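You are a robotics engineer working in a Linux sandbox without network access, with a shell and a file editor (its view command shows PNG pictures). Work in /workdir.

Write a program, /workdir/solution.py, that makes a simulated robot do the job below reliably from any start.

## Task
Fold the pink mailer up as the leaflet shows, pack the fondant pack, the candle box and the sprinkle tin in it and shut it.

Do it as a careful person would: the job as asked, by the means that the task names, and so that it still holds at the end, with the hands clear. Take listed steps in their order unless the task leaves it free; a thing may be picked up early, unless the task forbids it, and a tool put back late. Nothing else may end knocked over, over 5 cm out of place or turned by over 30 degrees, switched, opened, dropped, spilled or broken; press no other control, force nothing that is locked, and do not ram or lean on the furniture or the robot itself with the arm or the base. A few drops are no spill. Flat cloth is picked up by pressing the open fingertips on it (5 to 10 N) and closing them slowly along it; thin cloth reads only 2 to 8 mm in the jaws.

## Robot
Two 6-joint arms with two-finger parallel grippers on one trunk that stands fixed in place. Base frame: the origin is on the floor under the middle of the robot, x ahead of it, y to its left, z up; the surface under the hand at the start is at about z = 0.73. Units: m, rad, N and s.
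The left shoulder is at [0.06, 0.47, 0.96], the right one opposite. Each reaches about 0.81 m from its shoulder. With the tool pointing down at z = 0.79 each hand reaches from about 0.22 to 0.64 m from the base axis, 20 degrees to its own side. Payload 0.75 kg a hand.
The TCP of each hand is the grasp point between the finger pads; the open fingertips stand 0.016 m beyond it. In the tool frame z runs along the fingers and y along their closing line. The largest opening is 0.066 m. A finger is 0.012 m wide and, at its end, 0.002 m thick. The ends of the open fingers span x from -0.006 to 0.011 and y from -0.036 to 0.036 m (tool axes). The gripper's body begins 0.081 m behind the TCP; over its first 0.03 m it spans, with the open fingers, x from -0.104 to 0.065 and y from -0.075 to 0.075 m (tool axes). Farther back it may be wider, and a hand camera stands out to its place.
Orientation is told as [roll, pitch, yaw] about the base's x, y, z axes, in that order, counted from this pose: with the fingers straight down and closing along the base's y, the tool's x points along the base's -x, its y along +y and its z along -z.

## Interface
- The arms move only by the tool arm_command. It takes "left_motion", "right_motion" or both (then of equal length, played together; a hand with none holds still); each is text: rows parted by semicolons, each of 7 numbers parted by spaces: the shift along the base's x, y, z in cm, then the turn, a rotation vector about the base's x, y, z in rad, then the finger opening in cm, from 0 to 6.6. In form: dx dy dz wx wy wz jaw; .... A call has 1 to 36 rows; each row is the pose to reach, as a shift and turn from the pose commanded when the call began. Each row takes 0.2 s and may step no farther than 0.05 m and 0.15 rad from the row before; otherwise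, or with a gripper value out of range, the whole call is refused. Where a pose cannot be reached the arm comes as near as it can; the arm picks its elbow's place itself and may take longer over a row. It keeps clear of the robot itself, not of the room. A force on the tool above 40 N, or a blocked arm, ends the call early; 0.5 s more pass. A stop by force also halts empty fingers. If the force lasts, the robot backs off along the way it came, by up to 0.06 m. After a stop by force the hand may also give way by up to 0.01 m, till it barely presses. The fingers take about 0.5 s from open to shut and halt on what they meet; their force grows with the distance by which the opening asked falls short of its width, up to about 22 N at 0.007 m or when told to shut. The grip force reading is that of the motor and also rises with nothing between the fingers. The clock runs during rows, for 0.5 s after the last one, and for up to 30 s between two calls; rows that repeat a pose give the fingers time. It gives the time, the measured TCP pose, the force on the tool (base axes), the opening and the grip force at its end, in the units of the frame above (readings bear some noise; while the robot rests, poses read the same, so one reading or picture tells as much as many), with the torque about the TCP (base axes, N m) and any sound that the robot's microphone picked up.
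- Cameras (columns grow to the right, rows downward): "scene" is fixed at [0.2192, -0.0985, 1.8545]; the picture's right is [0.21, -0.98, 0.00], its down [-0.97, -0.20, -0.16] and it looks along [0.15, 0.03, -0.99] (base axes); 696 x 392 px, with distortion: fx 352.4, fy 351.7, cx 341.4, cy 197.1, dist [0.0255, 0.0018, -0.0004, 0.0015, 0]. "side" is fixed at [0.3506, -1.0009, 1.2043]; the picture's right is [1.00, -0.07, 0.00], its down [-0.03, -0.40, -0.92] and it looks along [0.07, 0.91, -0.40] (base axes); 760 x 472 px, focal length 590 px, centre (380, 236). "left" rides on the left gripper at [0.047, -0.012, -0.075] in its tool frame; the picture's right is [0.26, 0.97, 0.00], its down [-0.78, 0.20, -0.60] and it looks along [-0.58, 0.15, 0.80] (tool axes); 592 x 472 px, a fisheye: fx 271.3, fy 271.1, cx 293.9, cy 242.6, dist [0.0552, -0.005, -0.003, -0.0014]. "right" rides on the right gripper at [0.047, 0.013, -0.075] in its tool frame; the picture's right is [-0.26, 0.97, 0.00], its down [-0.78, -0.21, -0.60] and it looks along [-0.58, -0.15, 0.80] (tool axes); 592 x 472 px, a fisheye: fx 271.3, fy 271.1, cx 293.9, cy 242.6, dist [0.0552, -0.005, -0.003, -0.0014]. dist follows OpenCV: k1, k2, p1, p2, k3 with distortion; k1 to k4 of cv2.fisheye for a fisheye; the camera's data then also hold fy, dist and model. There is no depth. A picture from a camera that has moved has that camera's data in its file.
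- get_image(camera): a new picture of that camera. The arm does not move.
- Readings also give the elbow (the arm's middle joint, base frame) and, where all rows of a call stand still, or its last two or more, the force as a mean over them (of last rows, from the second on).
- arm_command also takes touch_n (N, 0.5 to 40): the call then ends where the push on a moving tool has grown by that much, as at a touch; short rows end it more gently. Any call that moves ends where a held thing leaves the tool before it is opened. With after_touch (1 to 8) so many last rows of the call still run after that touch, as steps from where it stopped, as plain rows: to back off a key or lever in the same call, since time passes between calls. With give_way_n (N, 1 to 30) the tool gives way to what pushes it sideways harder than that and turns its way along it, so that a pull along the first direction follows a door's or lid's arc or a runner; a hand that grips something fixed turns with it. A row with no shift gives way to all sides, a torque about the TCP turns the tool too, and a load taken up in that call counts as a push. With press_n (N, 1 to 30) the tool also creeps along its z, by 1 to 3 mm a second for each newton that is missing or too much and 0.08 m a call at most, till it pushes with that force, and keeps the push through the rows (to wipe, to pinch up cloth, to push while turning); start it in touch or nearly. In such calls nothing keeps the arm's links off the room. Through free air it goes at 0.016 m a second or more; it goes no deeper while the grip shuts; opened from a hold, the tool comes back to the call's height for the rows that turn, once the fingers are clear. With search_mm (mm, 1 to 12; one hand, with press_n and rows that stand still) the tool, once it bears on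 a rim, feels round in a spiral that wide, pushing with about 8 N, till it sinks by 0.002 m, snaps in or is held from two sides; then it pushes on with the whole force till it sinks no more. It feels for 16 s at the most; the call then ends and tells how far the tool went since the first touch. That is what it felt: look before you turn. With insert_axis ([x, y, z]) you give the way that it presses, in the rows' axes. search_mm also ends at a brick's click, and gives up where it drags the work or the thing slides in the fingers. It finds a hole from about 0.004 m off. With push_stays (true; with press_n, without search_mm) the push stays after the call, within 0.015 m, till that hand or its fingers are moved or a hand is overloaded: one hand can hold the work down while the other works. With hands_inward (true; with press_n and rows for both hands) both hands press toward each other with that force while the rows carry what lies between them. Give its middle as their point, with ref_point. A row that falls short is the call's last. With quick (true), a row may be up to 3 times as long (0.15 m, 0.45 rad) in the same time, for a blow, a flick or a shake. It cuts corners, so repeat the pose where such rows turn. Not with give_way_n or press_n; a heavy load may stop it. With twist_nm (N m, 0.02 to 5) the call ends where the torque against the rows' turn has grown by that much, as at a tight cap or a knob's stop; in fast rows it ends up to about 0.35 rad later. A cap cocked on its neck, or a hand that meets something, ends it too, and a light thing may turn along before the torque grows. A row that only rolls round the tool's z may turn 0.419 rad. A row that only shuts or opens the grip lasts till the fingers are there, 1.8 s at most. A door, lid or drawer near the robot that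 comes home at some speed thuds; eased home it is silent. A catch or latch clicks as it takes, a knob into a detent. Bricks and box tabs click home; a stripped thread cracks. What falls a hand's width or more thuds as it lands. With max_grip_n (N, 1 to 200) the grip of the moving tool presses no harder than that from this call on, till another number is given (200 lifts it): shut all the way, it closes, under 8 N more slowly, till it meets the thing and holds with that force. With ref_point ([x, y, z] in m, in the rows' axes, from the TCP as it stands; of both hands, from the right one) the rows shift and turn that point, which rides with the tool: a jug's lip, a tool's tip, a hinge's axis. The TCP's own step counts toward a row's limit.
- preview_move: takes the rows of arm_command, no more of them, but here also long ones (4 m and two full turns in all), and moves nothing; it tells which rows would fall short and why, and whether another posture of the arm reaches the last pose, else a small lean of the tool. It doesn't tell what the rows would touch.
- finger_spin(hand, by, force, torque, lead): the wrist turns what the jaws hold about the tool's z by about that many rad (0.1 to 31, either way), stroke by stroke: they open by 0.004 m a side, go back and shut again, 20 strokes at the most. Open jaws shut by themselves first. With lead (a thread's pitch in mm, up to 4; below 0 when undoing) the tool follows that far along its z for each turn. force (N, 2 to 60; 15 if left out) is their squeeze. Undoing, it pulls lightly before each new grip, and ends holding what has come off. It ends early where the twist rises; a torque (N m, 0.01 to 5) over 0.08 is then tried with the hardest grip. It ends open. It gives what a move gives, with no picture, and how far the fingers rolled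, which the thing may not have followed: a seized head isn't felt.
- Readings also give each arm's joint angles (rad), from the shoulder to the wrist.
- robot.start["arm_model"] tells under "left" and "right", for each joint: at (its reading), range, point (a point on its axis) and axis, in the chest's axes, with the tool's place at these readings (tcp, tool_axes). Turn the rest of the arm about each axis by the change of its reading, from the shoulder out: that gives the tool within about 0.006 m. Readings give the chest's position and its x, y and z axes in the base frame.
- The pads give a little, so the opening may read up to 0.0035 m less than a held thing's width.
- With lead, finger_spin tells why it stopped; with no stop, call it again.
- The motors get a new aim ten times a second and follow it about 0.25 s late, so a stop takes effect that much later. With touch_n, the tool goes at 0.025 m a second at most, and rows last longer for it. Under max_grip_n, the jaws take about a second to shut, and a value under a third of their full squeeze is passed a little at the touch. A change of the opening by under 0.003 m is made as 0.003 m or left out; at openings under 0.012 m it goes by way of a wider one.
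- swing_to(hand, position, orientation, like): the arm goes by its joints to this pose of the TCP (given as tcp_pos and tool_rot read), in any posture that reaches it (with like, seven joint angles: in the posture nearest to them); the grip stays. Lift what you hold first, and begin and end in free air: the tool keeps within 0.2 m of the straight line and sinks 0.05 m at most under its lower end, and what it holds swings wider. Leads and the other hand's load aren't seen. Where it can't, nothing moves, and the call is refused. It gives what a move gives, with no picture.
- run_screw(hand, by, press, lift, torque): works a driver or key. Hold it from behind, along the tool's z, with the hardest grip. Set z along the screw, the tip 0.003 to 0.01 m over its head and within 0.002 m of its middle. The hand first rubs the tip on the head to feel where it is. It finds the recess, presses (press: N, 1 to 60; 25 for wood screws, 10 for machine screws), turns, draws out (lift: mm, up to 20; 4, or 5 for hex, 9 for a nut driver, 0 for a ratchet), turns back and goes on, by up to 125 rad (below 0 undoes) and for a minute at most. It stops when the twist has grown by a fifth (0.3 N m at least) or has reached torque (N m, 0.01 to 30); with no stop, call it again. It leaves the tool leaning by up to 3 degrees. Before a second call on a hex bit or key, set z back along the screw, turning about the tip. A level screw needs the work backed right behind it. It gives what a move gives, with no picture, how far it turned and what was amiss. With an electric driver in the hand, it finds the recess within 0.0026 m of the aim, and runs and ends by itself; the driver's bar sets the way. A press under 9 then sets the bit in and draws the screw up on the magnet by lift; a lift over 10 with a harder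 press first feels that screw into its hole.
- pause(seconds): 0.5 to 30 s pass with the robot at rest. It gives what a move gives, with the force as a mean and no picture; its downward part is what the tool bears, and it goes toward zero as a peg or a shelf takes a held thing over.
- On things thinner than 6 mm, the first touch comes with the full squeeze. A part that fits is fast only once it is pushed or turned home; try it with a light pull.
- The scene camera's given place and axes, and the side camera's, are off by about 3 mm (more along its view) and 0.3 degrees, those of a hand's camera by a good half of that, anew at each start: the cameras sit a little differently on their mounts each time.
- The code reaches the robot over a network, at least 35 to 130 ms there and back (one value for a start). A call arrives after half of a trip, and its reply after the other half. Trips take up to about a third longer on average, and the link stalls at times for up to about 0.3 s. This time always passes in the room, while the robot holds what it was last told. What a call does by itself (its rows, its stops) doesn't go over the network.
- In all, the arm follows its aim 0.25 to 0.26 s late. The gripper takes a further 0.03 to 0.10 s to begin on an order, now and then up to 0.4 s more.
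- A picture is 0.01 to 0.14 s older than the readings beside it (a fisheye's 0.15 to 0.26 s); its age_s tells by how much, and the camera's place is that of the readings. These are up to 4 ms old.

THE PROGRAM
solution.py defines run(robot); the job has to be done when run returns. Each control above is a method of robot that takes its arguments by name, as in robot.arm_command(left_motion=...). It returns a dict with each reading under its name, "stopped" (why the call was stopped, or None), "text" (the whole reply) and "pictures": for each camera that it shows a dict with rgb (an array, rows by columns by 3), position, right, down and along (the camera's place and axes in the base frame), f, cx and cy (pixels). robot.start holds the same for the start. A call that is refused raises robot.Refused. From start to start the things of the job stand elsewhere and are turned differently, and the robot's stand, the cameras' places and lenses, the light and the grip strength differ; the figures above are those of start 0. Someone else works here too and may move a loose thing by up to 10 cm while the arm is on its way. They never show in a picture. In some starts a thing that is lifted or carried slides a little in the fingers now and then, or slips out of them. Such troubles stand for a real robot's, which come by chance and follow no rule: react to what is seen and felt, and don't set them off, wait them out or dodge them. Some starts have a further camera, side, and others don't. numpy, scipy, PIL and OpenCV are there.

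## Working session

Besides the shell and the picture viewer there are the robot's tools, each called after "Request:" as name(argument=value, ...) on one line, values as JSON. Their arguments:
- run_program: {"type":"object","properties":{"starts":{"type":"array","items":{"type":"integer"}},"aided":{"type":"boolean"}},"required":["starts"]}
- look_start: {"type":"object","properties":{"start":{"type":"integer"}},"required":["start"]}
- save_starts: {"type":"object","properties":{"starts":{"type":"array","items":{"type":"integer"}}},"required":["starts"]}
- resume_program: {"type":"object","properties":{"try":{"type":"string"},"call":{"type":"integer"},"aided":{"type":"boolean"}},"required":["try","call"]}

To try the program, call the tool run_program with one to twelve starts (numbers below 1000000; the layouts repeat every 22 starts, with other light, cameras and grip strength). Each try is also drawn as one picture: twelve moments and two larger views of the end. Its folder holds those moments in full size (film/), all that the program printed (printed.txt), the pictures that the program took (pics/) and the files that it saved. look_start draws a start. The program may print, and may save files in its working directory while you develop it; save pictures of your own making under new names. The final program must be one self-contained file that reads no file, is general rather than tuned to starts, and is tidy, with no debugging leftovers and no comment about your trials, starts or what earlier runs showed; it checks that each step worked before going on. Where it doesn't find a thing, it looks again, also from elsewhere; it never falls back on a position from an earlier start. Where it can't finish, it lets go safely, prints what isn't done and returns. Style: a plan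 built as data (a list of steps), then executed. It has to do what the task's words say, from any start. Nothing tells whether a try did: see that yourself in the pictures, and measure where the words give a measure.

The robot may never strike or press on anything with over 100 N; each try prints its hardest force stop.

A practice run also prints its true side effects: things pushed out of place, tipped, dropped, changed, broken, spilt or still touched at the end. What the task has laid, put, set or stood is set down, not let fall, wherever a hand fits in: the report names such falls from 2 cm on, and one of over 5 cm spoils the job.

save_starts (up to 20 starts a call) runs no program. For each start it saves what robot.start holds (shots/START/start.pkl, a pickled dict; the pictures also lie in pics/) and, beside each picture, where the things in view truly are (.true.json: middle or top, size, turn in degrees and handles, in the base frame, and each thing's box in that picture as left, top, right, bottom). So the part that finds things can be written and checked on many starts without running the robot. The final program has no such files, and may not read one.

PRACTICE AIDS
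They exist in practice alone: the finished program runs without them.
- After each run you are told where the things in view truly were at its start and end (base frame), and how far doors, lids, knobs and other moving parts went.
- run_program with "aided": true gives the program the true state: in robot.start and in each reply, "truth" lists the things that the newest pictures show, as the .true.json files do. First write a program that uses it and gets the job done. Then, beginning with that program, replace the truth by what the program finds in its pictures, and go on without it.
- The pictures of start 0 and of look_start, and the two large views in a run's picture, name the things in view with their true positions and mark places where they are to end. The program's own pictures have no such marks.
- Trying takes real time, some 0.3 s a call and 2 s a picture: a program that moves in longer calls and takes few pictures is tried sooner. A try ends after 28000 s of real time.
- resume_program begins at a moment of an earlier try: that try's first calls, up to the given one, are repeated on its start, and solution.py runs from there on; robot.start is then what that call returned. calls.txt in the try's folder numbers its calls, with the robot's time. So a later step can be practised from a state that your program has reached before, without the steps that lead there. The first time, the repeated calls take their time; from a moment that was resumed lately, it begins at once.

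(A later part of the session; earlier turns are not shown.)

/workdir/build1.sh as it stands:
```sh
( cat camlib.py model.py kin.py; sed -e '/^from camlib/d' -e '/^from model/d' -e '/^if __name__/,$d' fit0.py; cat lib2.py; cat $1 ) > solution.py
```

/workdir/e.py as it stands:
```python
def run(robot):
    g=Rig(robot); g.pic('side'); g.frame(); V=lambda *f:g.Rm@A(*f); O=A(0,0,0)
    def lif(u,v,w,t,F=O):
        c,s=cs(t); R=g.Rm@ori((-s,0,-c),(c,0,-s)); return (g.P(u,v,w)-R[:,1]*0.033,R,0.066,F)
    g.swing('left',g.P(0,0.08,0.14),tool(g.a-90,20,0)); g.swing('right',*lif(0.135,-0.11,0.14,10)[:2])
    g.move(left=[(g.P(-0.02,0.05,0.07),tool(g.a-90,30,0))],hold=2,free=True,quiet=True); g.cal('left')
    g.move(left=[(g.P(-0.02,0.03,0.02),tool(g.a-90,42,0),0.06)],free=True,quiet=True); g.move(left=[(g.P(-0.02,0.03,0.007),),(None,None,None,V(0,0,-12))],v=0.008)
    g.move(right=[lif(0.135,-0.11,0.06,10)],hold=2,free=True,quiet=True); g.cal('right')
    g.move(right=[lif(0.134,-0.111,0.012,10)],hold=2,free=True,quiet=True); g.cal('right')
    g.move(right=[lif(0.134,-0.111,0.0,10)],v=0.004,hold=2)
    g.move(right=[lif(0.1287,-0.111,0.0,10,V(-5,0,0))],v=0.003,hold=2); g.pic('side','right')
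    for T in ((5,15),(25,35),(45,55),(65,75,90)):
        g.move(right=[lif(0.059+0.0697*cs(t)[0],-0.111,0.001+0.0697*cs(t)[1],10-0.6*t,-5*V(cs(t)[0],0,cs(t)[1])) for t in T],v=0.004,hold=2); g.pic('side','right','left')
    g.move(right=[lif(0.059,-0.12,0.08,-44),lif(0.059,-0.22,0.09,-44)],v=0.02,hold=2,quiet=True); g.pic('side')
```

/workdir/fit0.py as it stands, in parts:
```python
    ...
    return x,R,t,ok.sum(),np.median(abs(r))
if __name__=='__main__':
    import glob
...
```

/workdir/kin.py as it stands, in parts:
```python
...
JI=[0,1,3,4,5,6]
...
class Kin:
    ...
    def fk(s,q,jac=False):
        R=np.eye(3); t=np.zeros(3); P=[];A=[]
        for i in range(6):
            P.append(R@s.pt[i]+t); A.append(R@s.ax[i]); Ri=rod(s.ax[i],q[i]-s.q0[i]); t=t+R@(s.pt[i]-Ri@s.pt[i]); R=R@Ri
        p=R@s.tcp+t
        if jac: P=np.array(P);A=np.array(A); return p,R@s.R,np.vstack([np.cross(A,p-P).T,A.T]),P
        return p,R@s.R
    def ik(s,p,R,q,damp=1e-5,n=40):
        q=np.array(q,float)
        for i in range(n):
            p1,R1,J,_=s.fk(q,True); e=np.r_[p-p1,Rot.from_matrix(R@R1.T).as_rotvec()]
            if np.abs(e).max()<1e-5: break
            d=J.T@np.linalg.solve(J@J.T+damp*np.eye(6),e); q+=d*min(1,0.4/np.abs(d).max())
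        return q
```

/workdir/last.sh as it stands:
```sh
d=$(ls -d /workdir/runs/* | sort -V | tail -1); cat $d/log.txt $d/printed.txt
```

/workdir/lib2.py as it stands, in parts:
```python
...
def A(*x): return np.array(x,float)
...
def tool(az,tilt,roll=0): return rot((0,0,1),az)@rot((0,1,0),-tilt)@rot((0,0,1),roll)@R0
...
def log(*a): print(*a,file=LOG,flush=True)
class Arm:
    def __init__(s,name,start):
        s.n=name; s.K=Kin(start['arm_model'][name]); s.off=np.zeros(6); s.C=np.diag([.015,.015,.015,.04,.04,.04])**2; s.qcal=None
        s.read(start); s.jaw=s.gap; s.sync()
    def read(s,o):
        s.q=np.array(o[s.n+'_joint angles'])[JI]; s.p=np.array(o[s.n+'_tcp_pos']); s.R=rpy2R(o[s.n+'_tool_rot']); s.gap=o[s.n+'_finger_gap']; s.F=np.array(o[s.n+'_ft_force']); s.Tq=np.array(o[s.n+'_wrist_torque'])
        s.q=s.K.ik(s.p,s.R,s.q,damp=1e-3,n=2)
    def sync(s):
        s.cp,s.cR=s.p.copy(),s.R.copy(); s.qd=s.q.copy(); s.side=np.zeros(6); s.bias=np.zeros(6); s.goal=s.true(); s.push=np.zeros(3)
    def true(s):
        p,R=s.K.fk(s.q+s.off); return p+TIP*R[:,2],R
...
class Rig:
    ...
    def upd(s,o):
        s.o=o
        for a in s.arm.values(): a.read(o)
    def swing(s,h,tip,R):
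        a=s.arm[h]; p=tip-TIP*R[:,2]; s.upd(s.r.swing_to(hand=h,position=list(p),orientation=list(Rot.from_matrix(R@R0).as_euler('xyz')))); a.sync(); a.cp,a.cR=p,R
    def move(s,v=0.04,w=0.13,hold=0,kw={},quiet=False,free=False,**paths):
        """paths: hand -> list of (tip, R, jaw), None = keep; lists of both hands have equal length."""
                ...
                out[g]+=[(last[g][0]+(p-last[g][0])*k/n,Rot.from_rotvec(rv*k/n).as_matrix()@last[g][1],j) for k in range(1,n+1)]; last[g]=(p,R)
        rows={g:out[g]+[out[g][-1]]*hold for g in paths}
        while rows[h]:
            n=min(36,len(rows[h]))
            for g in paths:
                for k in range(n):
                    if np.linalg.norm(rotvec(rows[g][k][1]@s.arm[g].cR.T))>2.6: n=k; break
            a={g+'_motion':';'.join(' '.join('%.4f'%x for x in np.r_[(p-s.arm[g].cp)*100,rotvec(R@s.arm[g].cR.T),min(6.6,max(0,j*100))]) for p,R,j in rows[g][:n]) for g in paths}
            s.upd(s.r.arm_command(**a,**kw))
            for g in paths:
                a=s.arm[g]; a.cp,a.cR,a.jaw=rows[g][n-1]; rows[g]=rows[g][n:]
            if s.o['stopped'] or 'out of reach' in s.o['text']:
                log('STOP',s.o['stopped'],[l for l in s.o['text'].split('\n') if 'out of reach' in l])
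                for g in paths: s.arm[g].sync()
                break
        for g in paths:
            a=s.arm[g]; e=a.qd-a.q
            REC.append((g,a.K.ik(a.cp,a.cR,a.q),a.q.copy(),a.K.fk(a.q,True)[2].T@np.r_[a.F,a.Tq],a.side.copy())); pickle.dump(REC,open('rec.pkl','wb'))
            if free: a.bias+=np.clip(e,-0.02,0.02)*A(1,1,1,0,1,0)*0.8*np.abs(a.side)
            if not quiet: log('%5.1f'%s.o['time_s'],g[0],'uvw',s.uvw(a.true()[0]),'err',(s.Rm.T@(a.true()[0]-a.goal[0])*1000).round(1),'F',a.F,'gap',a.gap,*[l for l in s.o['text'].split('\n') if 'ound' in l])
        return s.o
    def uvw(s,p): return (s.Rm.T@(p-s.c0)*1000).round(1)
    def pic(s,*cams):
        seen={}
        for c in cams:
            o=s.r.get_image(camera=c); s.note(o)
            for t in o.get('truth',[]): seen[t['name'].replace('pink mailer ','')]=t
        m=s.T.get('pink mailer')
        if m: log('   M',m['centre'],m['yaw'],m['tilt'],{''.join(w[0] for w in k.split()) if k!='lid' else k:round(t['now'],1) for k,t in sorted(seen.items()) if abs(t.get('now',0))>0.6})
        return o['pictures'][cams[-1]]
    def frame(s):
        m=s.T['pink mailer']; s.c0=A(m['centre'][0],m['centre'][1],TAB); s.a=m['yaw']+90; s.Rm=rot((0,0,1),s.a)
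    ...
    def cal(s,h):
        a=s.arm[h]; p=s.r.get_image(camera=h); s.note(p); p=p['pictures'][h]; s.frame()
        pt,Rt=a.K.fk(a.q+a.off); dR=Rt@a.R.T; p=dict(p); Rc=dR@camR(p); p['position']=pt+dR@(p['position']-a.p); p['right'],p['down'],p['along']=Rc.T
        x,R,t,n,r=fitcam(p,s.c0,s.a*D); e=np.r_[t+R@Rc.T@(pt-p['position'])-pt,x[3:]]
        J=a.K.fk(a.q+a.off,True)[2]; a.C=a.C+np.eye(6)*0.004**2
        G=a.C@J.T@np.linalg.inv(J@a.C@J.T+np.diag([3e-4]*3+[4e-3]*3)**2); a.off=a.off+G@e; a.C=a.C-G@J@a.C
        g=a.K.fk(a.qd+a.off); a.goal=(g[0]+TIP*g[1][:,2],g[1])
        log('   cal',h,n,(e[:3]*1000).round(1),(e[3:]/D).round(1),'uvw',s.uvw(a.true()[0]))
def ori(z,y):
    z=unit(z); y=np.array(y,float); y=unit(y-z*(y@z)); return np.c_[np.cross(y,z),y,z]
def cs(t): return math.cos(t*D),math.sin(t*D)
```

View /workdir/v/a.png

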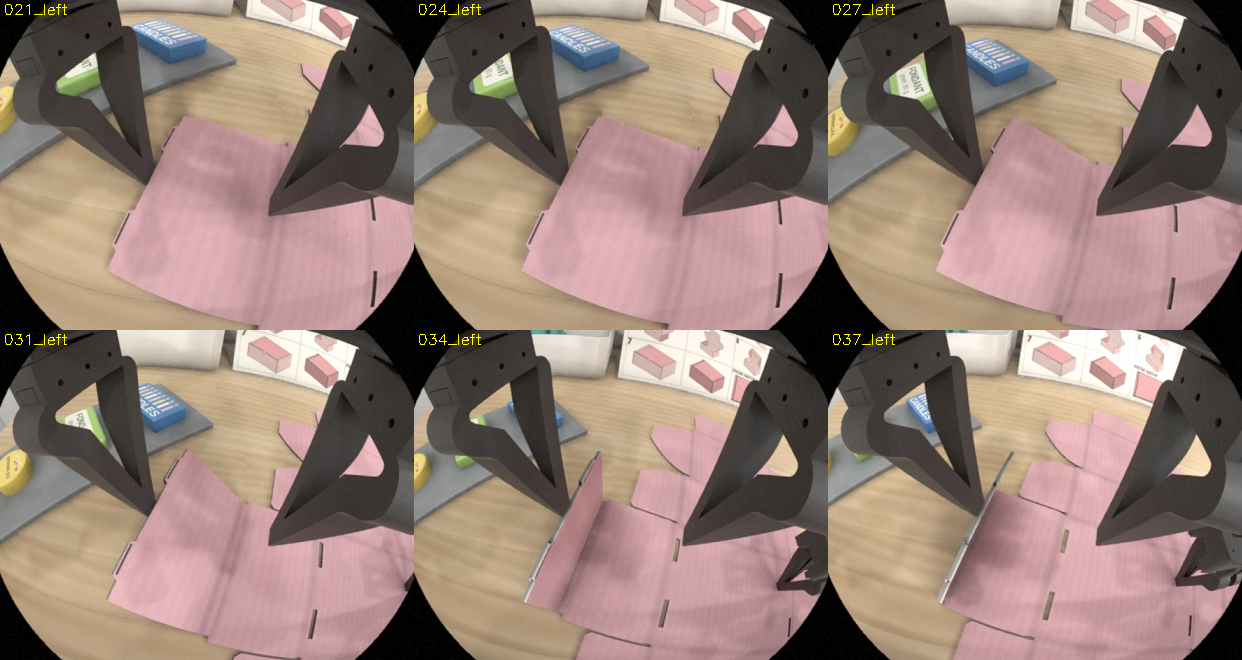

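```bash
cd /workdir && cat > mock.py <<'E'
"""dry run of solution.py: ideal tracking, reports reach / plate / table / hand-hand problems. usage: mock.py start"""
import sys,pickle,json,glob,runpy,numpy as np
from scipy.spatial import cKDTree
from scipy.spatial.transform import Rotation as Rot
from kin import *
R0=np.diag([-1.,1,-1])
def box(x,y,z,d=0.012):
    g=[np.linspace(a,b,max(2,int(abs(b-a)/d)+1)) for a,b in (x,y,z)]; P=np.stack(np.meshgrid(*g,indexing='ij'),-1); m=np.ones(P.shape[:3],bool); m[1:-1,1:-1,1:-1]=0; return P[m]
BODY=np.vstack([box((-.03,.03),(-.075,.075),(-.111,-.081)),box((-.104,-.03),(-.025,.025),(-.13,-.081)),box((.03,.065),(-.03,.03),(-.10,-.062)),box((-.03,.03),(-.04,.04),(-.2,-.111))])
def hand_pts(gap):
    P=[]
    for s in (1,-1):
        for d in np.arange(0,0.098,0.004):
            w=.006+min(d,.06)*.36; t=.002+min(d,.06)*.38
            P+=[(x,s*(gap/2+y),.016-d) for x in np.linspace(-w,w,2+int(w/.004)) for y in (0,t)]
    return np.vstack([P,BODY])
class Mock:
    class Refused(Exception): pass
    def __init__(s,n):
        s.start=pickle.load(open('shots/%d/start.pkl'%n,'rb')); T=[]
        for f in glob.glob('shots/%d/pics/*.true.json'%n): d=json.load(open(f)); T+=d if isinstance(d,list) else d['things']
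        s.T=s.start['truth']=T; s.start['mock']=s; s.K={h:Kin(s.start['arm_model'][h]) for h in ('left','right')}
        s.q={h:s.K[h].q0.copy() for h in s.K}; s.gap={h:.066 for h in s.K}; s.c={h:s.K[h].fk(s.q[h]) for h in s.K}; s.t=0; s.n=0
    def out(s):
        o={'stopped':None,'text':'','time_s':s.t,'truth':s.T,'pictures':{c:None for c in ('left','right','side','scene')}}
        for h in s.K:
            p,R=s.K[h].fk(s.q[h]); o.update({h+'_tcp_pos':p,h+'_tool_rot':Rot.from_matrix(R@R0).as_euler('xyz'),h+'_finger_gap':s.gap[h],h+'_ft_force':[0,0,0],h+'_wrist_torque':[0,0,0],h+'_finger_force':0,h+'_joint angles':np.insert(s.q[h],2,0)})
        return o
    def check(s,hs,bad):
        W={}
        for h in s.K:
            p,R,_,J=s.K[h].fk(s.q[h],True); W[h]=(hand_pts(s.gap[h])@R.T+p,np.vstack([np.linspace(J[2],J[4],12),np.linspace(J[4],J[5],4)]))
        def note(k,v): bad[k]=min(bad.get(k,9e9),round(v))
        for h in hs:
            P,L=W[h]; e=np.linalg.norm(s.K[h].fk(s.q[h])[0]-s.c[h][0])
            r=np.linalg.norm(s.K[h].fk(s.q[h],True)[3][4]-s.K[h].pt[1])
            if e>1e-3 or r>0.59: note(h[0]+' reach',-r*1000)
            if (s.q[h]<s.K[h].rng[:,0]).any() or (s.q[h]>s.K[h].rng[:,1]).any(): bad[h[0]+' limit']=s.q[h].round(2)
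            if abs(s.q[h][4])<0.2: note(h[0]+' wrist-singular',abs(s.q[h][4])*57)
            d=np.linalg.norm(np.maximum(np.c_[P[:,0]-.18,np.abs(P[:,2]-.803)-.03],0),axis=1).min()
            if d<0.015: note(h[0]+' plate',d*1000)
            d=P[-len(BODY):,2].min()-.73
            if d<0.012: note(h[0]+' table',d*1000)
        d=min(cKDTree(W['left'][0]).query(W['right'][0])[0].min(),cKDTree(W['left'][1]).query(W['right'][0])[0].min()-.035,cKDTree(W['right'][1]).query(W['left'][0])[0].min()-.035,cKDTree(W['right'][1]).query(W['left'][1])[0].min()-.07)
        if d<0.02: note('hands',d*1000)
    def rep(s,bad):
        s.n+=1
        if bad:
            f=sys._getframe()
            while f.f_code.co_name in ('rep','arm_command','swing_to','move','swing','go','play','send'): f=f.f_back
            print('call',s.n,f.f_code.co_name,f.f_lineno,bad)
    def arm_command(s,**k):
        rows={h:np.array([[float(x) for x in r.split()] for r in k[h+'_motion'].split(';')]) for h in s.K if h+'_motion' in k}; c0=dict(s.c); bad={}
        for i in range(len(next(iter(rows.values())))):
            for h,r in rows.items():
                p,R=c0[h][0]+r[i,:3]/100,Rot.from_rotvec(r[i,3:6]).as_matrix()@c0[h][1]
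                assert np.linalg.norm(p-s.c[h][0])<=.05 and Rot.from_matrix(R@s.c[h][1].T).magnitude()<=.15 and len(r)<=36
                s.c[h]=(p,R); s.q[h]=s.K[h].ik(p,R,s.q[h],damp=1e-4); s.gap[h]=r[i,6]/100
            s.t+=.2
            if i%2==0 or i==len(r)-1: s.check(rows,bad)
        s.t+=.6; s.rep(bad); return s.out()
    def swing_to(s,hand,position,orientation,like=None):
        h=hand; p,R=np.array(position),Rot.from_euler('xyz',orientation).as_matrix()@R0; s.c[h]=(p,R); s.q[h]=s.K[h].ik(p,R,s.q[h] if like is None else np.array(like)[JI],n=100); bad={}; s.check([h],bad); s.rep(bad); s.t+=2; return s.out()
    def get_image(s,camera): s.n+=1; return s.out()
    def pause(s,seconds): s.n+=1; s.t+=seconds; return s.out()
if __name__=='__main__':
    m=Mock(int(sys.argv[1])); runpy.run_path('solution.py')['run'](m); print('mock time',round(m.t),'calls',m.n)
E
python3 - <<'E'
s=open('lib2.py').read()
s=s.replace("p=p['pictures'][h]; s.frame()\n","p=p['pictures'][h]; s.frame()\n        if p is None: return\n")
s=s.replace("if free: a.bias","if free and 'mock' not in s.r.start: a.bias")
open('lib2.py','w').write(s)
s=open('e.py').read()
s=s.replace("g.swing('left',g.P(0,0.08,0.14),tool(g.a-90,20,0)); g.swing('right',*lif(0.135,-0.11,0.14,10)[:2])","g.swing('right',*lif(0.135,-0.11,0.14,10)[:2]); g.swing('left',g.P(0,0.08,0.14),tool(g.a-90,20,0))")
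open('e.py','w').write(s)
E
sh build1.sh e.py; python3 mock.py 2
```

```text
call 7 run 226 {'l table': 5}
call 24 run 232 {'r limit': array([ 1.02,  0.34,  2.19, -0.72,  0.6 ,  3.43])}
call 28 run 232 {'r limit': array([ 1.32,  0.46,  2.24, -1.16,  0.86,  4.11]), 'r plate': 0}
call 32 run 233 {'r limit': array([ 1.3 ,  0.2 ,  2.65, -1.32,  0.8 ,  4.32]), 'r plate': 0}
mock time 26 calls 33
```

```bash
cd /workdir && sed -i 's/ori((-s,0,-c),(c,0,-s)); return (g.P(u,v,w)-R\[:,1\]\*0.033/ori((-s,0,-c),(-c,0,s)); return (g.P(u,v,w)+R[:,1]*0.033/; s/tool(g.a-90,42,0)/tool(g.a-90,38,0)/; s/10-0.6\*t/10-0.45*t/; s/(65,75,90)/(65,75)/; s/lif(0.059,-0.12,0.08,-44),lif(0.059,-0.22,0.09,-44)/lif(0.075,-0.12,0.08,-24),lif(0.075,-0.22,0.09,-24)/' e.py && sh build1.sh e.py; python3 mock.py 2
```

```text
call 7 run 226 {'l table': 12}
call 28 run 232 {'r plate': 13}
call 32 run 233 {'r plate': 12}
mock time 25 calls 33
```

Request:
run_program(starts=[2], aided=true)

```text
start 2: the program ran to its end; ended at 26 s after 33 calls; force stops 0; side effects: kit box is still touched; picture: runs/017_start2/film.png
truly, at the start (base frame, m): pink mailer middle [0.278, -0.087, 0.731], turned -104.0 degrees; fondant pack middle [0.436, 0.239, 0.746], turned -142.0 degrees; pink mailer inside top [0.282, -0.088, 0.733], turned -104.0 degrees; candle box middle [0.498, 0.173, 0.746], turned -133.0 degrees; sprinkle tin middle [0.375, 0.305, 0.746], turned -137.0 degrees; goods board middle [0.436, 0.239, 0.734], turned -137.0 degrees; pink mailer left back ear middle [0.399, 0.003, 0.731], turned to 0.0 degrees (shut 90.0, open 0.0); pink mailer back wall middle [0.371, -0.111, 0.731], turned to -0.0 degrees (shut 90.0, open 0.0); pink mailer left outer wall middle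 [0.311, 0.039, 0.731], turned to -0.0 degrees (shut 90.0, open 0.0); pink mailer left wall top middle [0.321, 0.078, 0.731], turned to 0.0 degrees (shut 90.0, open 0.0); pink mailer left lid wing middle [0.489, -0.028, 0.731], turned to 0.0 degrees (shut 90.0, open 0.0); pink mailer lid middle [0.462, -0.134, 0.731], turned to -0.0 degrees (shut 90.0, open 0.0); pink mailer left inner wall middle [0.33, 0.116, 0.731], turned to 0.0 degrees (shut 90.0, open 0.0); pink mailer left front ear middle [0.216, 0.049, 0.731], turned to -0.0 degrees (shut 90.0, open 0.0); pink mailer front wall middle [0.186, -0.063, 0.731], turned to 0.0 degrees (shut 90.0, open 0.0); pink mailer right back ear middle [0.341, -0.223, 0.731], turned to 0.0 degrees (shut 90.0, open 0.0)
truly, at the end (base frame, m): pink mailer middle [0.279, -0.089, 0.731], turned -105.0 degrees; fondant pack middle [0.436, 0.239, 0.746], turned -142.0 degrees; pink mailer inside top [0.283, -0.091, 0.733], turned -105.0 degrees; candle box middle [0.498, 0.173, 0.746], turned -133.0 degrees; sprinkle tin middle [0.375, 0.305, 0.746], turned -137.0 degrees; pink mailer front wall middle [0.187, -0.065, 0.732], turned to 0.0 degrees (shut 90.0, open 0.0); pink mailer left outer wall middle [0.312, 0.036, 0.732], turned to 0.0 degrees (shut 90.0, open 0.0); pink mailer right inner wall middle [0.226, -0.292, 0.732], turned to -0.0 degrees (shut 90.0, open 0.0); pink mailer left front ear middle [0.217, 0.047, 0.732], turned to 0.0 degrees (shut 90.0, open 0.0); pink mailer right wall top middle [0.236, -0.254, 0.732], turned to 0.0 degrees (shut 90.0, open 0.0); pink mailer back wall middle [0.371, -0.114, 0.731], turned to -0.0 degrees (shut 90.0, open 0.0); pink mailer left wall top middle [0.322, 0.075, 0.732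], turned to -0.0 degrees (shut 90.0, open 0.0); pink mailer right outer wall middle [0.246, -0.215, 0.731], turned to 0.0 degrees (shut 90.0, open 0.0); pink mailer left back ear middle [0.4, -0.001, 0.732], turned to 0.0 degrees (shut 90.0, open 0.0); pink mailer right back ear middle [0.34, -0.226, 0.732], turned to 0.3 degrees (shut 90.0, open 0.0); pink mailer left inner wall middle [0.332, 0.113, 0.732], turned to -0.0 degrees (shut 90.0, open 0.0)
truly, parts that move: pink mailer left back ear turns from 90 (shut) to 0 (open) degrees: 0 at the start, 0 to 0 on the way, 0 at the end; pink mailer back wall turns from 90 (shut) to 0 (open) degrees: -0 at the start, -0 to -0 on the way, -0 at the end; pink mailer left outer wall turns from 90 (shut) to 0 (open) degrees: -0 at the start, -0 to -0 on the way, 0 at the end; pink mailer left wall top turns from 90 (shut) to 0 (open) degrees: 0 at the start, 0 to 0 on the way, -0 at the end; pink mailer left lid wing turns from 90 (shut) to 0 (open) degrees: 0 at the start, 0 to 0 on the way, 0 at the end; pink mailer lid turns from 90 (shut) to 0 (open) degrees: -0 at the start, -0 to -0 on the way, -0 at the end; pink mailer left inner wall turns from 90 (shut) to 0 (open) degrees: 0 at the start, 0 to 0 on the way, -0 at the end; pink mailer left front ear turns from 90 (shut) to 0 (open) degrees: -0 at the start, -0 to -0 on the way, 0 at the end
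```

```bash
cd /workdir && sh last.sh | cut -c1-200; I=1,2,3,4,5,6 python3 mont.py side 3 0.7 80 0 680 472
```

```text
   M [0.278, -0.087, 0.731] -104.0 0 {}
   cal left 144 [-0.6 -1.7  0.4] [ 0.4  0.4 -0.1] uvw [-21.2  50.7  68.5]
  8.0 l uvw [-18.5  28.9   7.5] err [ 1.5 -1.1  0.5] F [-5.4  9.5 23.4] gap 0.0601
   cal right 220 [ 0.3 -3.2  4.8] [-0.7  2.  -3.8] uvw [ 100.8 -112.2   70.2]
   cal right 173 [ 0.5 -0.5  1.4] [ 0.   0.  -0.1] uvw [ 101.5 -111.3   18.3]
 12.7 r uvw [ 100.7 -113.4    9.9] err [-0.8 -2.4  4.1] F [-10.8  -9.6  17.3] gap 0.0651
 14.1 r uvw [ 100.3 -112.6    9.5] err [ 4.1 -1.6  3.8] F [ 7.3 -3.9  5.1] gap 0.0659
   M [0.279, -0.089, 0.731] -104.0 0 {}
 16.1 r uvw [  83.9 -109.2   17.2] err [-9.4  1.8 -3.7] F [ 6.9  4.8 -5.9] gap 0.0659
   M [0.279, -0.089, 0.731] -105.0 0 {}
 18.5 r uvw [  76.4 -111.4   32.3] err [-6.9 -0.4 -5.3] F [ 7.   5.6 -4.7] gap 0.0659
   M [0.279, -0.089, 0.731] -105.0 0 {}
 20.8 r uvw [  62.3 -111.7   44.9] err [-4.8 -0.7 -4.8] F [ 6.5  5.6 -5.2] gap 0.0659
   M [0.279, -0.089, 0.731] -105.0 0 {}
 23.1 r uvw [  44.6 -112.4   51.5] err [-2.3 -1.4 -3.6] F [ 4.2  5.1 -4.5] gap 0.0659
   M [0.279, -0.089, 0.731] -105.0 0 {}
   M [0.279, -0.089, 0.731] -105.0 0 {}
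/workdir/runs/017_start2 (660, 1260, 3)
```

View /workdir/v/a.png

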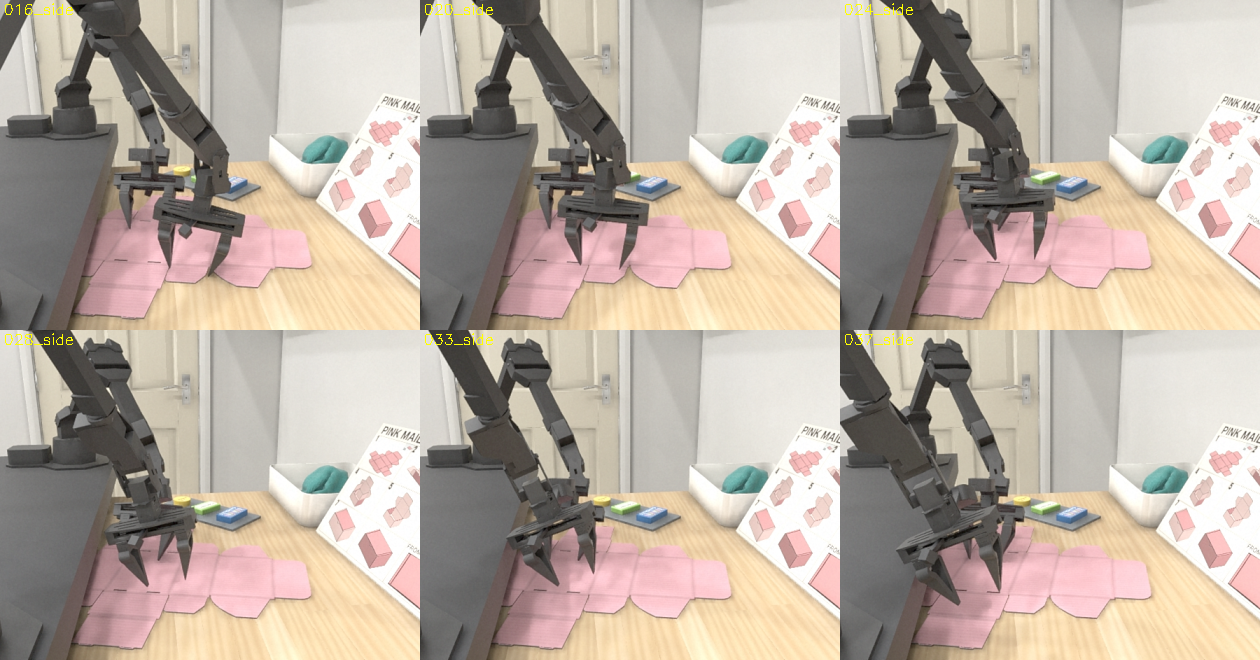

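```bash
cd /workdir && ls runs/017_start2/pics/*right.png; python3 - <<'E'
import cv2,glob
f=sorted(glob.glob('runs/017_start2/pics/*right.png'))[3]; print(f)
i=cv2.rotate(cv2.imread(f),cv2.ROTATE_180); cv2.imwrite('v/a.png',cv2.resize(i[150:400,130:460],None,fx=3,fy=3,interpolation=cv2.INTER_CUBIC))
E
```

```text
runs/017_start2/pics/000_right.png
runs/017_start2/pics/010_right.png
runs/017_start2/pics/013_right.png
runs/017_start2/pics/017_right.png
runs/017_start2/pics/021_right.png
runs/017_start2/pics/025_right.png
runs/017_start2/pics/029_right.png
runs/017_start2/pics/034_right.png
runs/017_start2/pics/017_right.png
```

View /workdir/v/a.png

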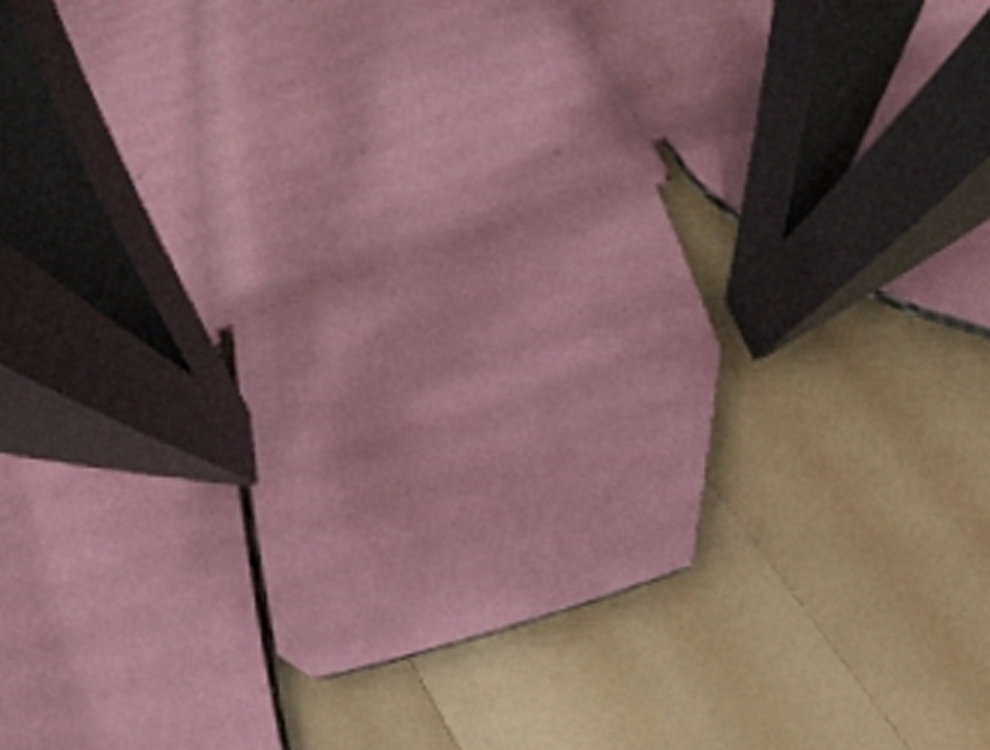

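```bash
cd /workdir && cat > e.py <<'E'
def run(robot):
    g=Rig(robot); g.pic('side'); g.frame(); V=lambda *f:g.Rm@A(*f); O=A(0,0,0); dz=0
    def lif(u,v,w,t,F=O):
        c,s=cs(t); R=g.Rm@ori((-s,0,-c),(-c,0,s)); return (g.P(u,v,w+dz)+R[:,1]*0.033,R,0.066,F)
    g.swing('right',*lif(0.135,-0.11,0.14,10)[:2]); g.swing('left',g.P(0,0.08,0.14),tool(g.a-90,20,0))
    g.move(left=[(g.P(-0.02,0.05,0.07),tool(g.a-90,30,0))],hold=2,free=True,quiet=True); g.cal('left')
    g.move(left=[(g.P(-0.02,0.03,0.02),tool(g.a-90,38,0),0.06)],free=True,quiet=True); g.move(left=[(g.P(-0.02,0.03,0.007),),(None,None,None,V(0,0,-12))],v=0.008)
    g.move(right=[lif(0.135,-0.11,0.06,10)],hold=2,free=True,quiet=True); g.cal('right')
    g.move(right=[lif(0.134,-0.111,0.012,10)],hold=2,free=True,quiet=True); g.cal('right')
    g.move(right=[lif(0.134,-0.111,0.0,10)],v=0.003,hold=2); a=g.arm['right']; dz=a.true()[0][2]-a.goal[0][2]
    g.move(right=[lif(0.134,-0.111,0.0,10)],v=0.001,hold=1)
    g.move(right=[lif(0.127,-0.111,0.0,10),lif(0.127,-0.111,0.0,10,V(-5,0,0))],v=0.001,hold=2); g.pic('side','right')
    for T in ((1,2,3,5,15),(25,35),(45,55),(65,75)):
        g.move(right=[lif(0.059+0.068*cs(t)[0],-0.111,0.068*cs(t)[1],10-0.45*t,-5*V(cs(t)[0],0,cs(t)[1])) for t in T],v=0.004,hold=2); g.pic('side','right','left')
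    g.move(right=[lif(0.075,-0.12,0.08,-24),lif(0.075,-0.22,0.09,-24)],v=0.02,hold=2,quiet=True); g.pic('side')
E
sh build1.sh e.py
```

```text
(no output)
```

Request:
run_program(starts=[2], aided=true)

```text
start 2: the program ran to its end; ended at 29 s after 34 calls; force stops 0; side effects: kit box is still touched; picture: runs/018_start2/film.png
truly, at the start (base frame, m): pink mailer middle [0.278, -0.087, 0.731], turned -104.0 degrees; fondant pack middle [0.436, 0.239, 0.746], turned -142.0 degrees; pink mailer inside top [0.282, -0.088, 0.733], turned -104.0 degrees; candle box middle [0.498, 0.173, 0.746], turned -133.0 degrees; sprinkle tin middle [0.375, 0.305, 0.746], turned -137.0 degrees; goods board middle [0.436, 0.239, 0.734], turned -137.0 degrees; pink mailer left back ear middle [0.399, 0.003, 0.731], turned to 0.0 degrees (shut 90.0, open 0.0); pink mailer back wall middle [0.371, -0.111, 0.731], turned to -0.0 degrees (shut 90.0, open 0.0); pink mailer left outer wall middle [0.311, 0.039, 0.731], turned to -0.0 degrees (shut 90.0, open 0.0); pink mailer left wall top middle [0.321, 0.078, 0.731], turned to 0.0 degrees (shut 90.0, open 0.0); pink mailer left lid wing middle [0.489, -0.028, 0.731], turned to 0.0 degrees (shut 90.0, open 0.0); pink mailer lid middle [0.462, -0.134, 0.731], turned to -0.0 degrees (shut 90.0, open 0.0); pink mailer left inner wall middle [0.33, 0.116, 0.731], turned to 0.0 degrees (shut 90.0, open 0.0); pink mailer left front ear middle [0.216, 0.049, 0.731], turned to -0.0 degrees (shut 90.0, open 0.0); pink mailer front wall middle [0.186, -0.063, 0.731], turned to 0.0 degrees (shut 90.0, open 0.0); pink mailer right back ear middle [0.341, -0.223, 0.731], turned to 0.0 degrees (shut 90.0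, open 0.0)
truly, at the end (base frame, m): pink mailer middle [0.278, -0.089, 0.731], turned -105.0 degrees; fondant pack middle [0.436, 0.239, 0.746], turned -142.0 degrees; pink mailer inside top [0.282, -0.09, 0.733], turned -105.0 degrees; candle box middle [0.498, 0.173, 0.746], turned -133.0 degrees; sprinkle tin middle [0.375, 0.305, 0.746], turned -137.0 degrees; pink mailer front wall middle [0.186, -0.064, 0.732], turned to 0.0 degrees (shut 90.0, open 0.0); pink mailer left outer wall middle [0.312, 0.036, 0.732], turned to 0.0 degrees (shut 90.0, open 0.0); pink mailer right inner wall middle [0.223, -0.291, 0.732], turned to -0.0 degrees (shut 90.0, open 0.0); pink mailer left front ear middle [0.218, 0.048, 0.732], turned to 0.0 degrees (shut 90.0, open 0.0); pink mailer right wall top middle [0.234, -0.253, 0.732], turned to 0.0 degrees (shut 90.0, open 0.0); pink mailer back wall middle [0.37, -0.114, 0.731], turned to -0.0 degrees (shut 90.0, open 0.0); pink mailer left wall top middle [0.323, 0.075, 0.732], turned to -0.0 degrees (shut 90.0, open 0.0); pink mailer right outer wall middle [0.244, -0.215, 0.731], turned to 0.0 degrees (shut 90.0, open 0.0); pink mailer left back ear middle [0.399, -0.002, 0.732], turned to 0.0 degrees (shut 90.0, open 0.0); pink mailer right back ear middle [0.338, -0.226, 0.732], turned to 0.8 degrees (shut 90.0, open 0.0); pink mailer left inner wall middle [0.333, 0.112, 0.732], turned to -0.0 degrees (shut 90.0, open 0.0)
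truly, parts that move: pink mailer left back ear turns from 90 (shut) to 0 (open) degrees: 0 at the start, 0 to 0 on the way, 0 at the end; pink mailer back wall turns from 90 (shut) to 0 (open) degrees: -0 at the start, -0 to -0 on the way, -0 at the end; pink mailer left outer wall turns from 90 (shut) to 0 (open) degrees: -0 at the start, -0 to -0 on the way, 0 at the end; pink mailer left wall top turns from 90 (shut) to 0 (open) degrees: 0 at the start, 0 to 0 on the way, -0 at the end; pink mailer left lid wing turns from 90 (shut) to 0 (open) degrees: 0 at the start, 0 to 0 on the way, 0 at the end; pink mailer lid turns from 90 (shut) to 0 (open) degrees: -0 at the start, -0 to -0 on the way, -0 at the end; pink mailer left inner wall turns from 90 (shut) to 0 (open) degrees: 0 at the start, 0 to 0 on the way, -0 at the end; pink mailer left front ear turns from 90 (shut) to 0 (open) degrees: -0 at the start, -0 to -0 on the way, 0 at the end
```

```bash
cd /workdir && sh last.sh | cut -c1-200; I=1,2,3,4,5,6 python3 mont.py side 3 0.7 80 0 680 472
```

```text
   M [0.278, -0.087, 0.731] -104.0 0 {}
   cal left 146 [ 0.  -1.5 -0. ] [ 0.3  0.4 -0.2] uvw [-20.5  51.   67.6]
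  8.0 l uvw [-18.5  28.9   7.1] err [ 1.5 -1.1  0.1] F [-5.2  8.8 23.5] gap 0.0601
   cal right 219 [ 0.9 -3.2  4.8] [-0.7  2.  -3.7] uvw [ 101.3 -111.8   70.6]
   cal right 175 [-0.1 -0.7  0.9] [-0.1  0.1 -0.1] uvw [ 101.4 -111.4   18.1]
 12.9 r uvw [ 102.4 -111.7    9.2] err [ 0.9 -0.7  3.5] F [-8.8 -7.9 15.4] gap 0.0653
 14.4 r uvw [ 102.3 -111.1    9.6] err [ 0.8 -0.1  0.4] F [ 5.9  3.  -6.1] gap 0.0659
 17.2 r uvw [  95.6 -110.8    9.3] err [1.1 0.2 0.1] F [10.1  2.3 -4. ] gap 0.0659
   M [0.279, -0.089, 0.731] -104.0 0 {}
 19.6 r uvw [  82.8 -110.    18.1] err [-9.   1.  -4.8] F [ 7.1  3.9 -5.7] gap 0.0659
   M [0.278, -0.089, 0.731] -105.0 0 {'rbe': 0.8}
 21.9 r uvw [  74.3 -111.5   34.1] err [-7.6 -0.5 -5. ] F [ 5.2  6.2 -5.4] gap 0.0659
   M [0.278, -0.089, 0.731] -105.0 0 {'rbe': 0.8}
 24.3 r uvw [  60.3 -112.9   45.2] err [-5.8 -1.9 -5.5] F [ 5.5  6.1 -4.9] gap 0.0659
   M [0.278, -0.089, 0.731] -105.0 0 {'rbe': 0.8}
 26.6 r uvw [  43.7 -113.3   51.4] err [-2.7 -2.3 -4.4] F [ 3.6  3.7 -2.5] gap 0.0659
   M [0.278, -0.089, 0.731] -105.0 0 {'rbe': 0.8}
   M [0.278, -0.089, 0.731] -105.0 0 {'rbe': 0.8}
/workdir/runs/018_start2 (660, 1260, 3)
```

View /workdir/v/a.png

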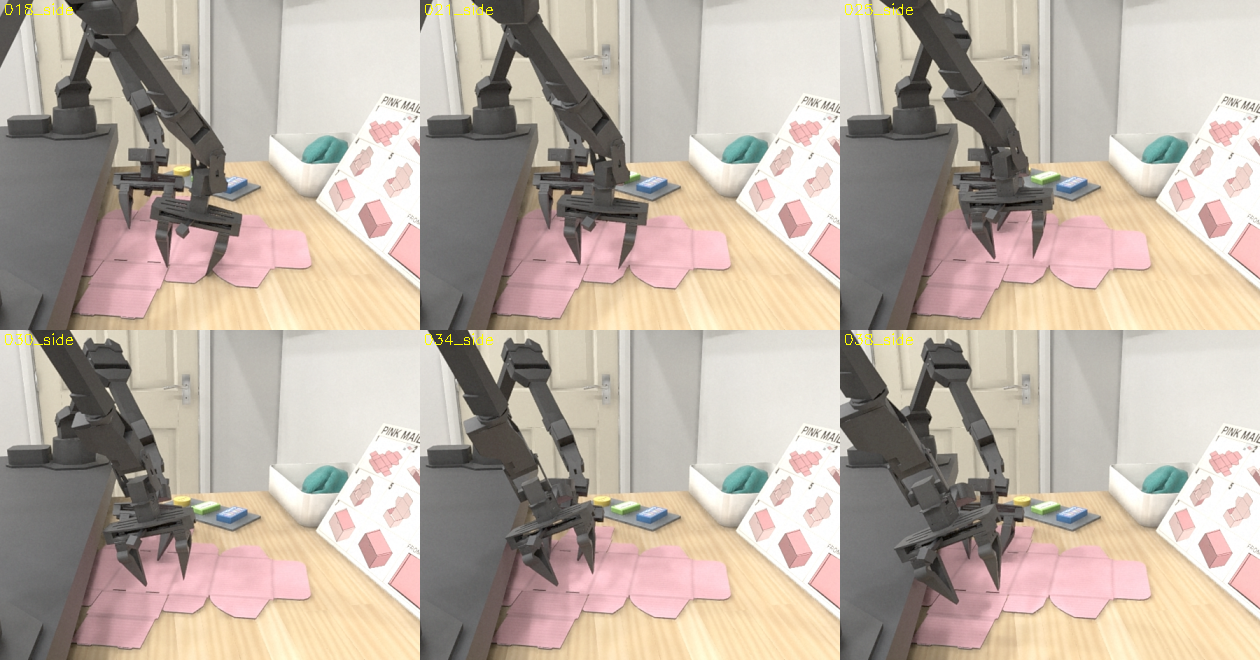

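```bash
cd /workdir && sed -i 's/-0.111/-0.107/g; s/V(-5,0,0)/V(-10,0,0)/; s/-5\*V(cs/-10*V(cs/; s/((1,2,3,5,15),(25,35),(45,55),(65,75))/((1,),(2,),(4,),(7,),(12,),(25,35),(45,55),(65,75))/; s/V(0,0,-12)/V(0,0,-16)/; s/g.pic(.side.,.right.,.left.)/g.pic("side","right")/' e.py && sh build1.sh e.py
```

```text
(no output)
```

Request:
run_program(starts=[2], aided=true)

```text
start 2: the program ran to its end; ended at 35 s after 42 calls; force stops 0; side effects: kit box is still touched; picture: runs/019_start2/film.png
truly, at the start (base frame, m): pink mailer middle [0.278, -0.087, 0.731], turned -104.0 degrees; fondant pack middle [0.436, 0.239, 0.746], turned -142.0 degrees; pink mailer inside top [0.282, -0.088, 0.733], turned -104.0 degrees; candle box middle [0.498, 0.173, 0.746], turned -133.0 degrees; sprinkle tin middle [0.375, 0.305, 0.746], turned -137.0 degrees; goods board middle [0.436, 0.239, 0.734], turned -137.0 degrees; pink mailer left back ear middle [0.399, 0.003, 0.731], turned to 0.0 degrees (shut 90.0, open 0.0); pink mailer back wall middle [0.371, -0.111, 0.731], turned to -0.0 degrees (shut 90.0, open 0.0); pink mailer left outer wall middle [0.311, 0.039, 0.731], turned to -0.0 degrees (shut 90.0, open 0.0); pink mailer left wall top middle [0.321, 0.078, 0.731], turned to 0.0 degrees (shut 90.0, open 0.0); pink mailer left lid wing middle [0.489, -0.028, 0.731], turned to 0.0 degrees (shut 90.0, open 0.0); pink mailer lid middle [0.462, -0.134, 0.731], turned to -0.0 degrees (shut 90.0, open 0.0); pink mailer left inner wall middle [0.33, 0.116, 0.731], turned to 0.0 degrees (shut 90.0, open 0.0); pink mailer left front ear middle [0.216, 0.049, 0.731], turned to -0.0 degrees (shut 90.0, open 0.0); pink mailer front wall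 middle [0.186, -0.063, 0.731], turned to 0.0 degrees (shut 90.0, open 0.0); pink mailer right back ear middle [0.341, -0.223, 0.731], turned to 0.0 degrees (shut 90.0, open 0.0)
truly, at the end (base frame, m): pink mailer middle [0.276, -0.09, 0.731], turned -106.0 degrees; fondant pack middle [0.436, 0.239, 0.746], turned -142.0 degrees; pink mailer inside top [0.28, -0.091, 0.733], turned -106.0 degrees; candle box middle [0.498, 0.173, 0.746], turned -133.0 degrees; sprinkle tin middle [0.375, 0.305, 0.746], turned -137.0 degrees; pink mailer front wall middle [0.184, -0.063, 0.732], turned to 0.0 degrees (shut 90.0, open 0.0); pink mailer left outer wall middle [0.313, 0.035, 0.732], turned to 0.0 degrees (shut 90.0, open 0.0); pink mailer right inner wall middle [0.217, -0.29, 0.732], turned to -0.0 degrees (shut 90.0, open 0.0); pink mailer left front ear middle [0.218, 0.049, 0.732], turned to 0.0 degrees (shut 90.0, open 0.0); pink mailer right wall top middle [0.228, -0.253, 0.732], turned to -0.0 degrees (shut 90.0, open 0.0); pink mailer back wall middle [0.368, -0.117, 0.731], turned to -0.0 degrees (shut 90.0, open 0.0); pink mailer left wall top middle [0.324, 0.073, 0.732], turned to -0.0 degrees (shut 90.0, open 0.0); pink mailer right outer wall middle [0.239, -0.214, 0.732], turned to 0.0 degrees (shut 90.0, open 0.0); pink mailer left back ear middle [0.399, -0.004, 0.732], turned to 0.0 degrees (shut 90.0, open 0.0); pink mailer right back ear middle [0.333, -0.228, 0.732], turned to 0.6 degrees (shut 90.0, open 0.0); pink mailer left inner wall middle [0.335, 0.111, 0.732], turned to -0.0 degrees (shut 90.0, open 0.0)
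truly, parts that move: pink mailer left back ear turns from 90 (shut) to 0 (open) degrees: 0 at the start, 0 to 0 on the way, 0 at the end; pink mailer back wall turns from 90 (shut) to 0 (open) degrees: -0 at the start, -0 to 4.8 on the way, -0 at the end; pink mailer left outer wall turns from 90 (shut) to 0 (open) degrees: -0 at the start, -0 to -0 on the way, 0 at the end; pink mailer left wall top turns from 90 (shut) to 0 (open) degrees: 0 at the start, 0 to 0 on the way, -0 at the end; pink mailer left lid wing turns from 90 (shut) to 0 (open) degrees: 0 at the start, 0 to 0 on the way, 0 at the end; pink mailer lid turns from 90 (shut) to 0 (open) degrees: -0 at the start, -0 to -0 on the way, 0 at the end; pink mailer left inner wall turns from 90 (shut) to 0 (open) degrees: 0 at the start, 0 to 0 on the way, -0 at the end; pink mailer left front ear turns from 90 (shut) to 0 (open) degrees: -0 at the start, -0 to -0 on the way, 0 at the end
```

```bash
cd /workdir && sh last.sh | cut -c1-200; I=4,5,6,7,8,9 python3 mont.py side 3 0.7 80 0 680 472
```

```text
   M [0.278, -0.087, 0.731] -104.0 0 {}
   cal left 142 [-0.7 -1.6  0.5] [ 0.4  0.4 -0. ] uvw [-21.8  50.4  68.3]
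  8.5 l uvw [-18.4  28.7   7.5] err [ 1.6 -1.3  0.5] F [-7.2 12.6 28.5] gap 0.0601
   cal right 219 [ 0.9 -3.3  4.9] [-0.7  2.  -3.7] uvw [ 101.  -112.1   70.6]
   cal right 171 [-0.1 -0.7  0.4] [-0.1  0.1 -0. ] uvw [ 100.6 -107.    17.8]
 13.4 r uvw [ 101.8 -107.7    9. ] err [ 0.3 -0.7  3.3] F [-2.6 -3.2 16.8] gap 0.0651
 15.0 r uvw [ 101.8 -107.5    9.3] err [ 0.3 -0.5  0.3] F [ 3.6  2.5 -5.3] gap 0.0659
 18.1 r uvw [  95.5 -107.3    9.3] err [ 1.  -0.3  0.3] F [10.9 -1.7 -1.5] gap 0.0659
   M [0.279, -0.089, 0.731] -104.0 0 {}
 19.4 r uvw [  94.4 -108.1    9. ] err [-0.  -1.1 -1. ] F [15.5  1.2 -2.7] gap 0.0659
   M [0.279, -0.089, 0.731] -105.0 0 {}
 20.7 r uvw [  94.3 -108.3    8.9] err [-0.1 -1.3 -2. ] F [13.7  1.6 -3.1] gap 0.0659
   M [0.279, -0.089, 0.731] -105.0 0 {}
 21.9 r uvw [  92.1 -110.2    8.7] err [-2.  -3.2 -4. ] F [10.4 -0.1 -5.3] gap 0.0659
   M [0.278, -0.089, 0.731] -105.0 0 {'rbe': 0.7}
 23.2 r uvw [  91.4 -110.4    9.8] err [-2.3 -3.4 -5.8] F [13.2  0.6 -6.4] gap 0.0659
   M [0.277, -0.089, 0.731] -106.0 0 {'bw': 1.1, 'rbe': 1.2}
 24.6 r uvw [  89.  -111.8   13.9] err [-3.6 -4.8 -6.2] F [12.5  0.7 -6.4] gap 0.0659
   M [0.276, -0.089, 0.731] -106.0 0 {'bw': 4.8, 'rbe': 4.3}
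 27.1 r uvw [  66.1 -109.6   30.1] err [-15.8  -2.6  -8.9] F [ 4.5  4.8 -3.4] gap 0.0659
   M [0.276, -0.089, 0.731] -106.0 0 {}
 29.4 r uvw [  55.5 -111.3   39.8] err [-10.5  -4.3 -10.8] F [ 5.4  4.9 -4.9] gap 0.0659
   M [0.276, -0.089, 0.731] -106.0 0 {}
 31.6 r uvw [  41.3 -113.3   46.2] err [-5.1 -6.3 -9.5] F [ 4.2  5.  -5.7] gap 0.0659
   M [0.276, -0.09, 0.731] -106.0 0 {}
   M [0.276, -0.09, 0.731] -106.0 0 {}
/workdir/runs/019_start2 (660, 1260, 3)
```

```bash
cd /workdir
cat >> lib2.py <<'E'
def press(s,h,shifts,f,axis,**kw):
    a=s.arm[h]; t=';'.join('%.3f %.3f %.3f 0 0 0 %.2f'%(*(np.array(d)*100),a.jaw*100) for d in shifts)
    s.upd(s.r.arm_command(**{h+'_motion':t},press_n=f,insert_axis=list(axis),**kw)); a.sync()
    log('%5.1f'%s.o['time_s'],h[0],'press uvw',s.uvw(a.true()[0]),'F',(s.Rm.T@a.F).round(1),s.o['stopped'],[l for l in s.o['text'].split('\n') if not l.startswith(('left','right','chest','time'))])
Rig.press=press
E
cat > e.py <<'E'
def run(robot):
    g=Rig(robot); g.pic('side'); g.frame(); V=lambda *f:g.Rm@A(*f); O=A(0,0,0); dz=0
    def lif(u,v,w,t,F=O):
        c,s=cs(t); R=g.Rm@ori((-s,0,-c),(-c,0,s)); return (g.P(u,v,w+dz)+R[:,1]*0.033,R,0.066,F)
    g.swing('right',*lif(0.135,-0.11,0.14,10)[:2]); g.swing('left',g.P(0,0.08,0.14),tool(g.a-90,20,0))
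    g.move(left=[(g.P(-0.02,0.05,0.07),tool(g.a-90,30,0))],hold=2,free=True,quiet=True); g.cal('left')
    g.move(left=[(g.P(-0.015,-0.03,0.02),tool(g.a-90,38,0),0.066)],free=True,quiet=True); g.move(left=[(g.P(-0.015,-0.03,0.007),),(None,None,None,V(0,0,-16))],v=0.008)
    g.move(right=[lif(0.135,-0.11,0.06,10)],hold=2,free=True,quiet=True); g.cal('right')
    g.move(right=[lif(0.134,-0.107,0.012,10)],hold=2,free=True,quiet=True); g.cal('right')
    g.move(right=[lif(0.134,-0.107,0.0,10)],v=0.003,hold=2); a=g.arm['right']; dz=a.true()[0][2]-a.goal[0][2]
    g.move(right=[lif(0.134,-0.107,0.0,10)],v=0.001,hold=1)
    g.move(right=[lif(0.127,-0.107,0.0,10),lif(0.127,-0.107,0.0,10,V(-3,0,0))],v=0.001,hold=2); g.pic('side','right')
    g.press('right',[O]*4,6,V(-1,0,0)); g.pic('side','right')
    for k in range(5):
        g.press('right',[V(-0.0005*k*i,0,0.002*i) for i in range(1,6)],6,V(-1,0,0)); g.pic('side','right')
E
sh build1.sh e.py; python3 mock.py 2
```

```text
call 7 run 231 {'l plate': 6, 'l table': -1}
mock time 27 calls 34
```

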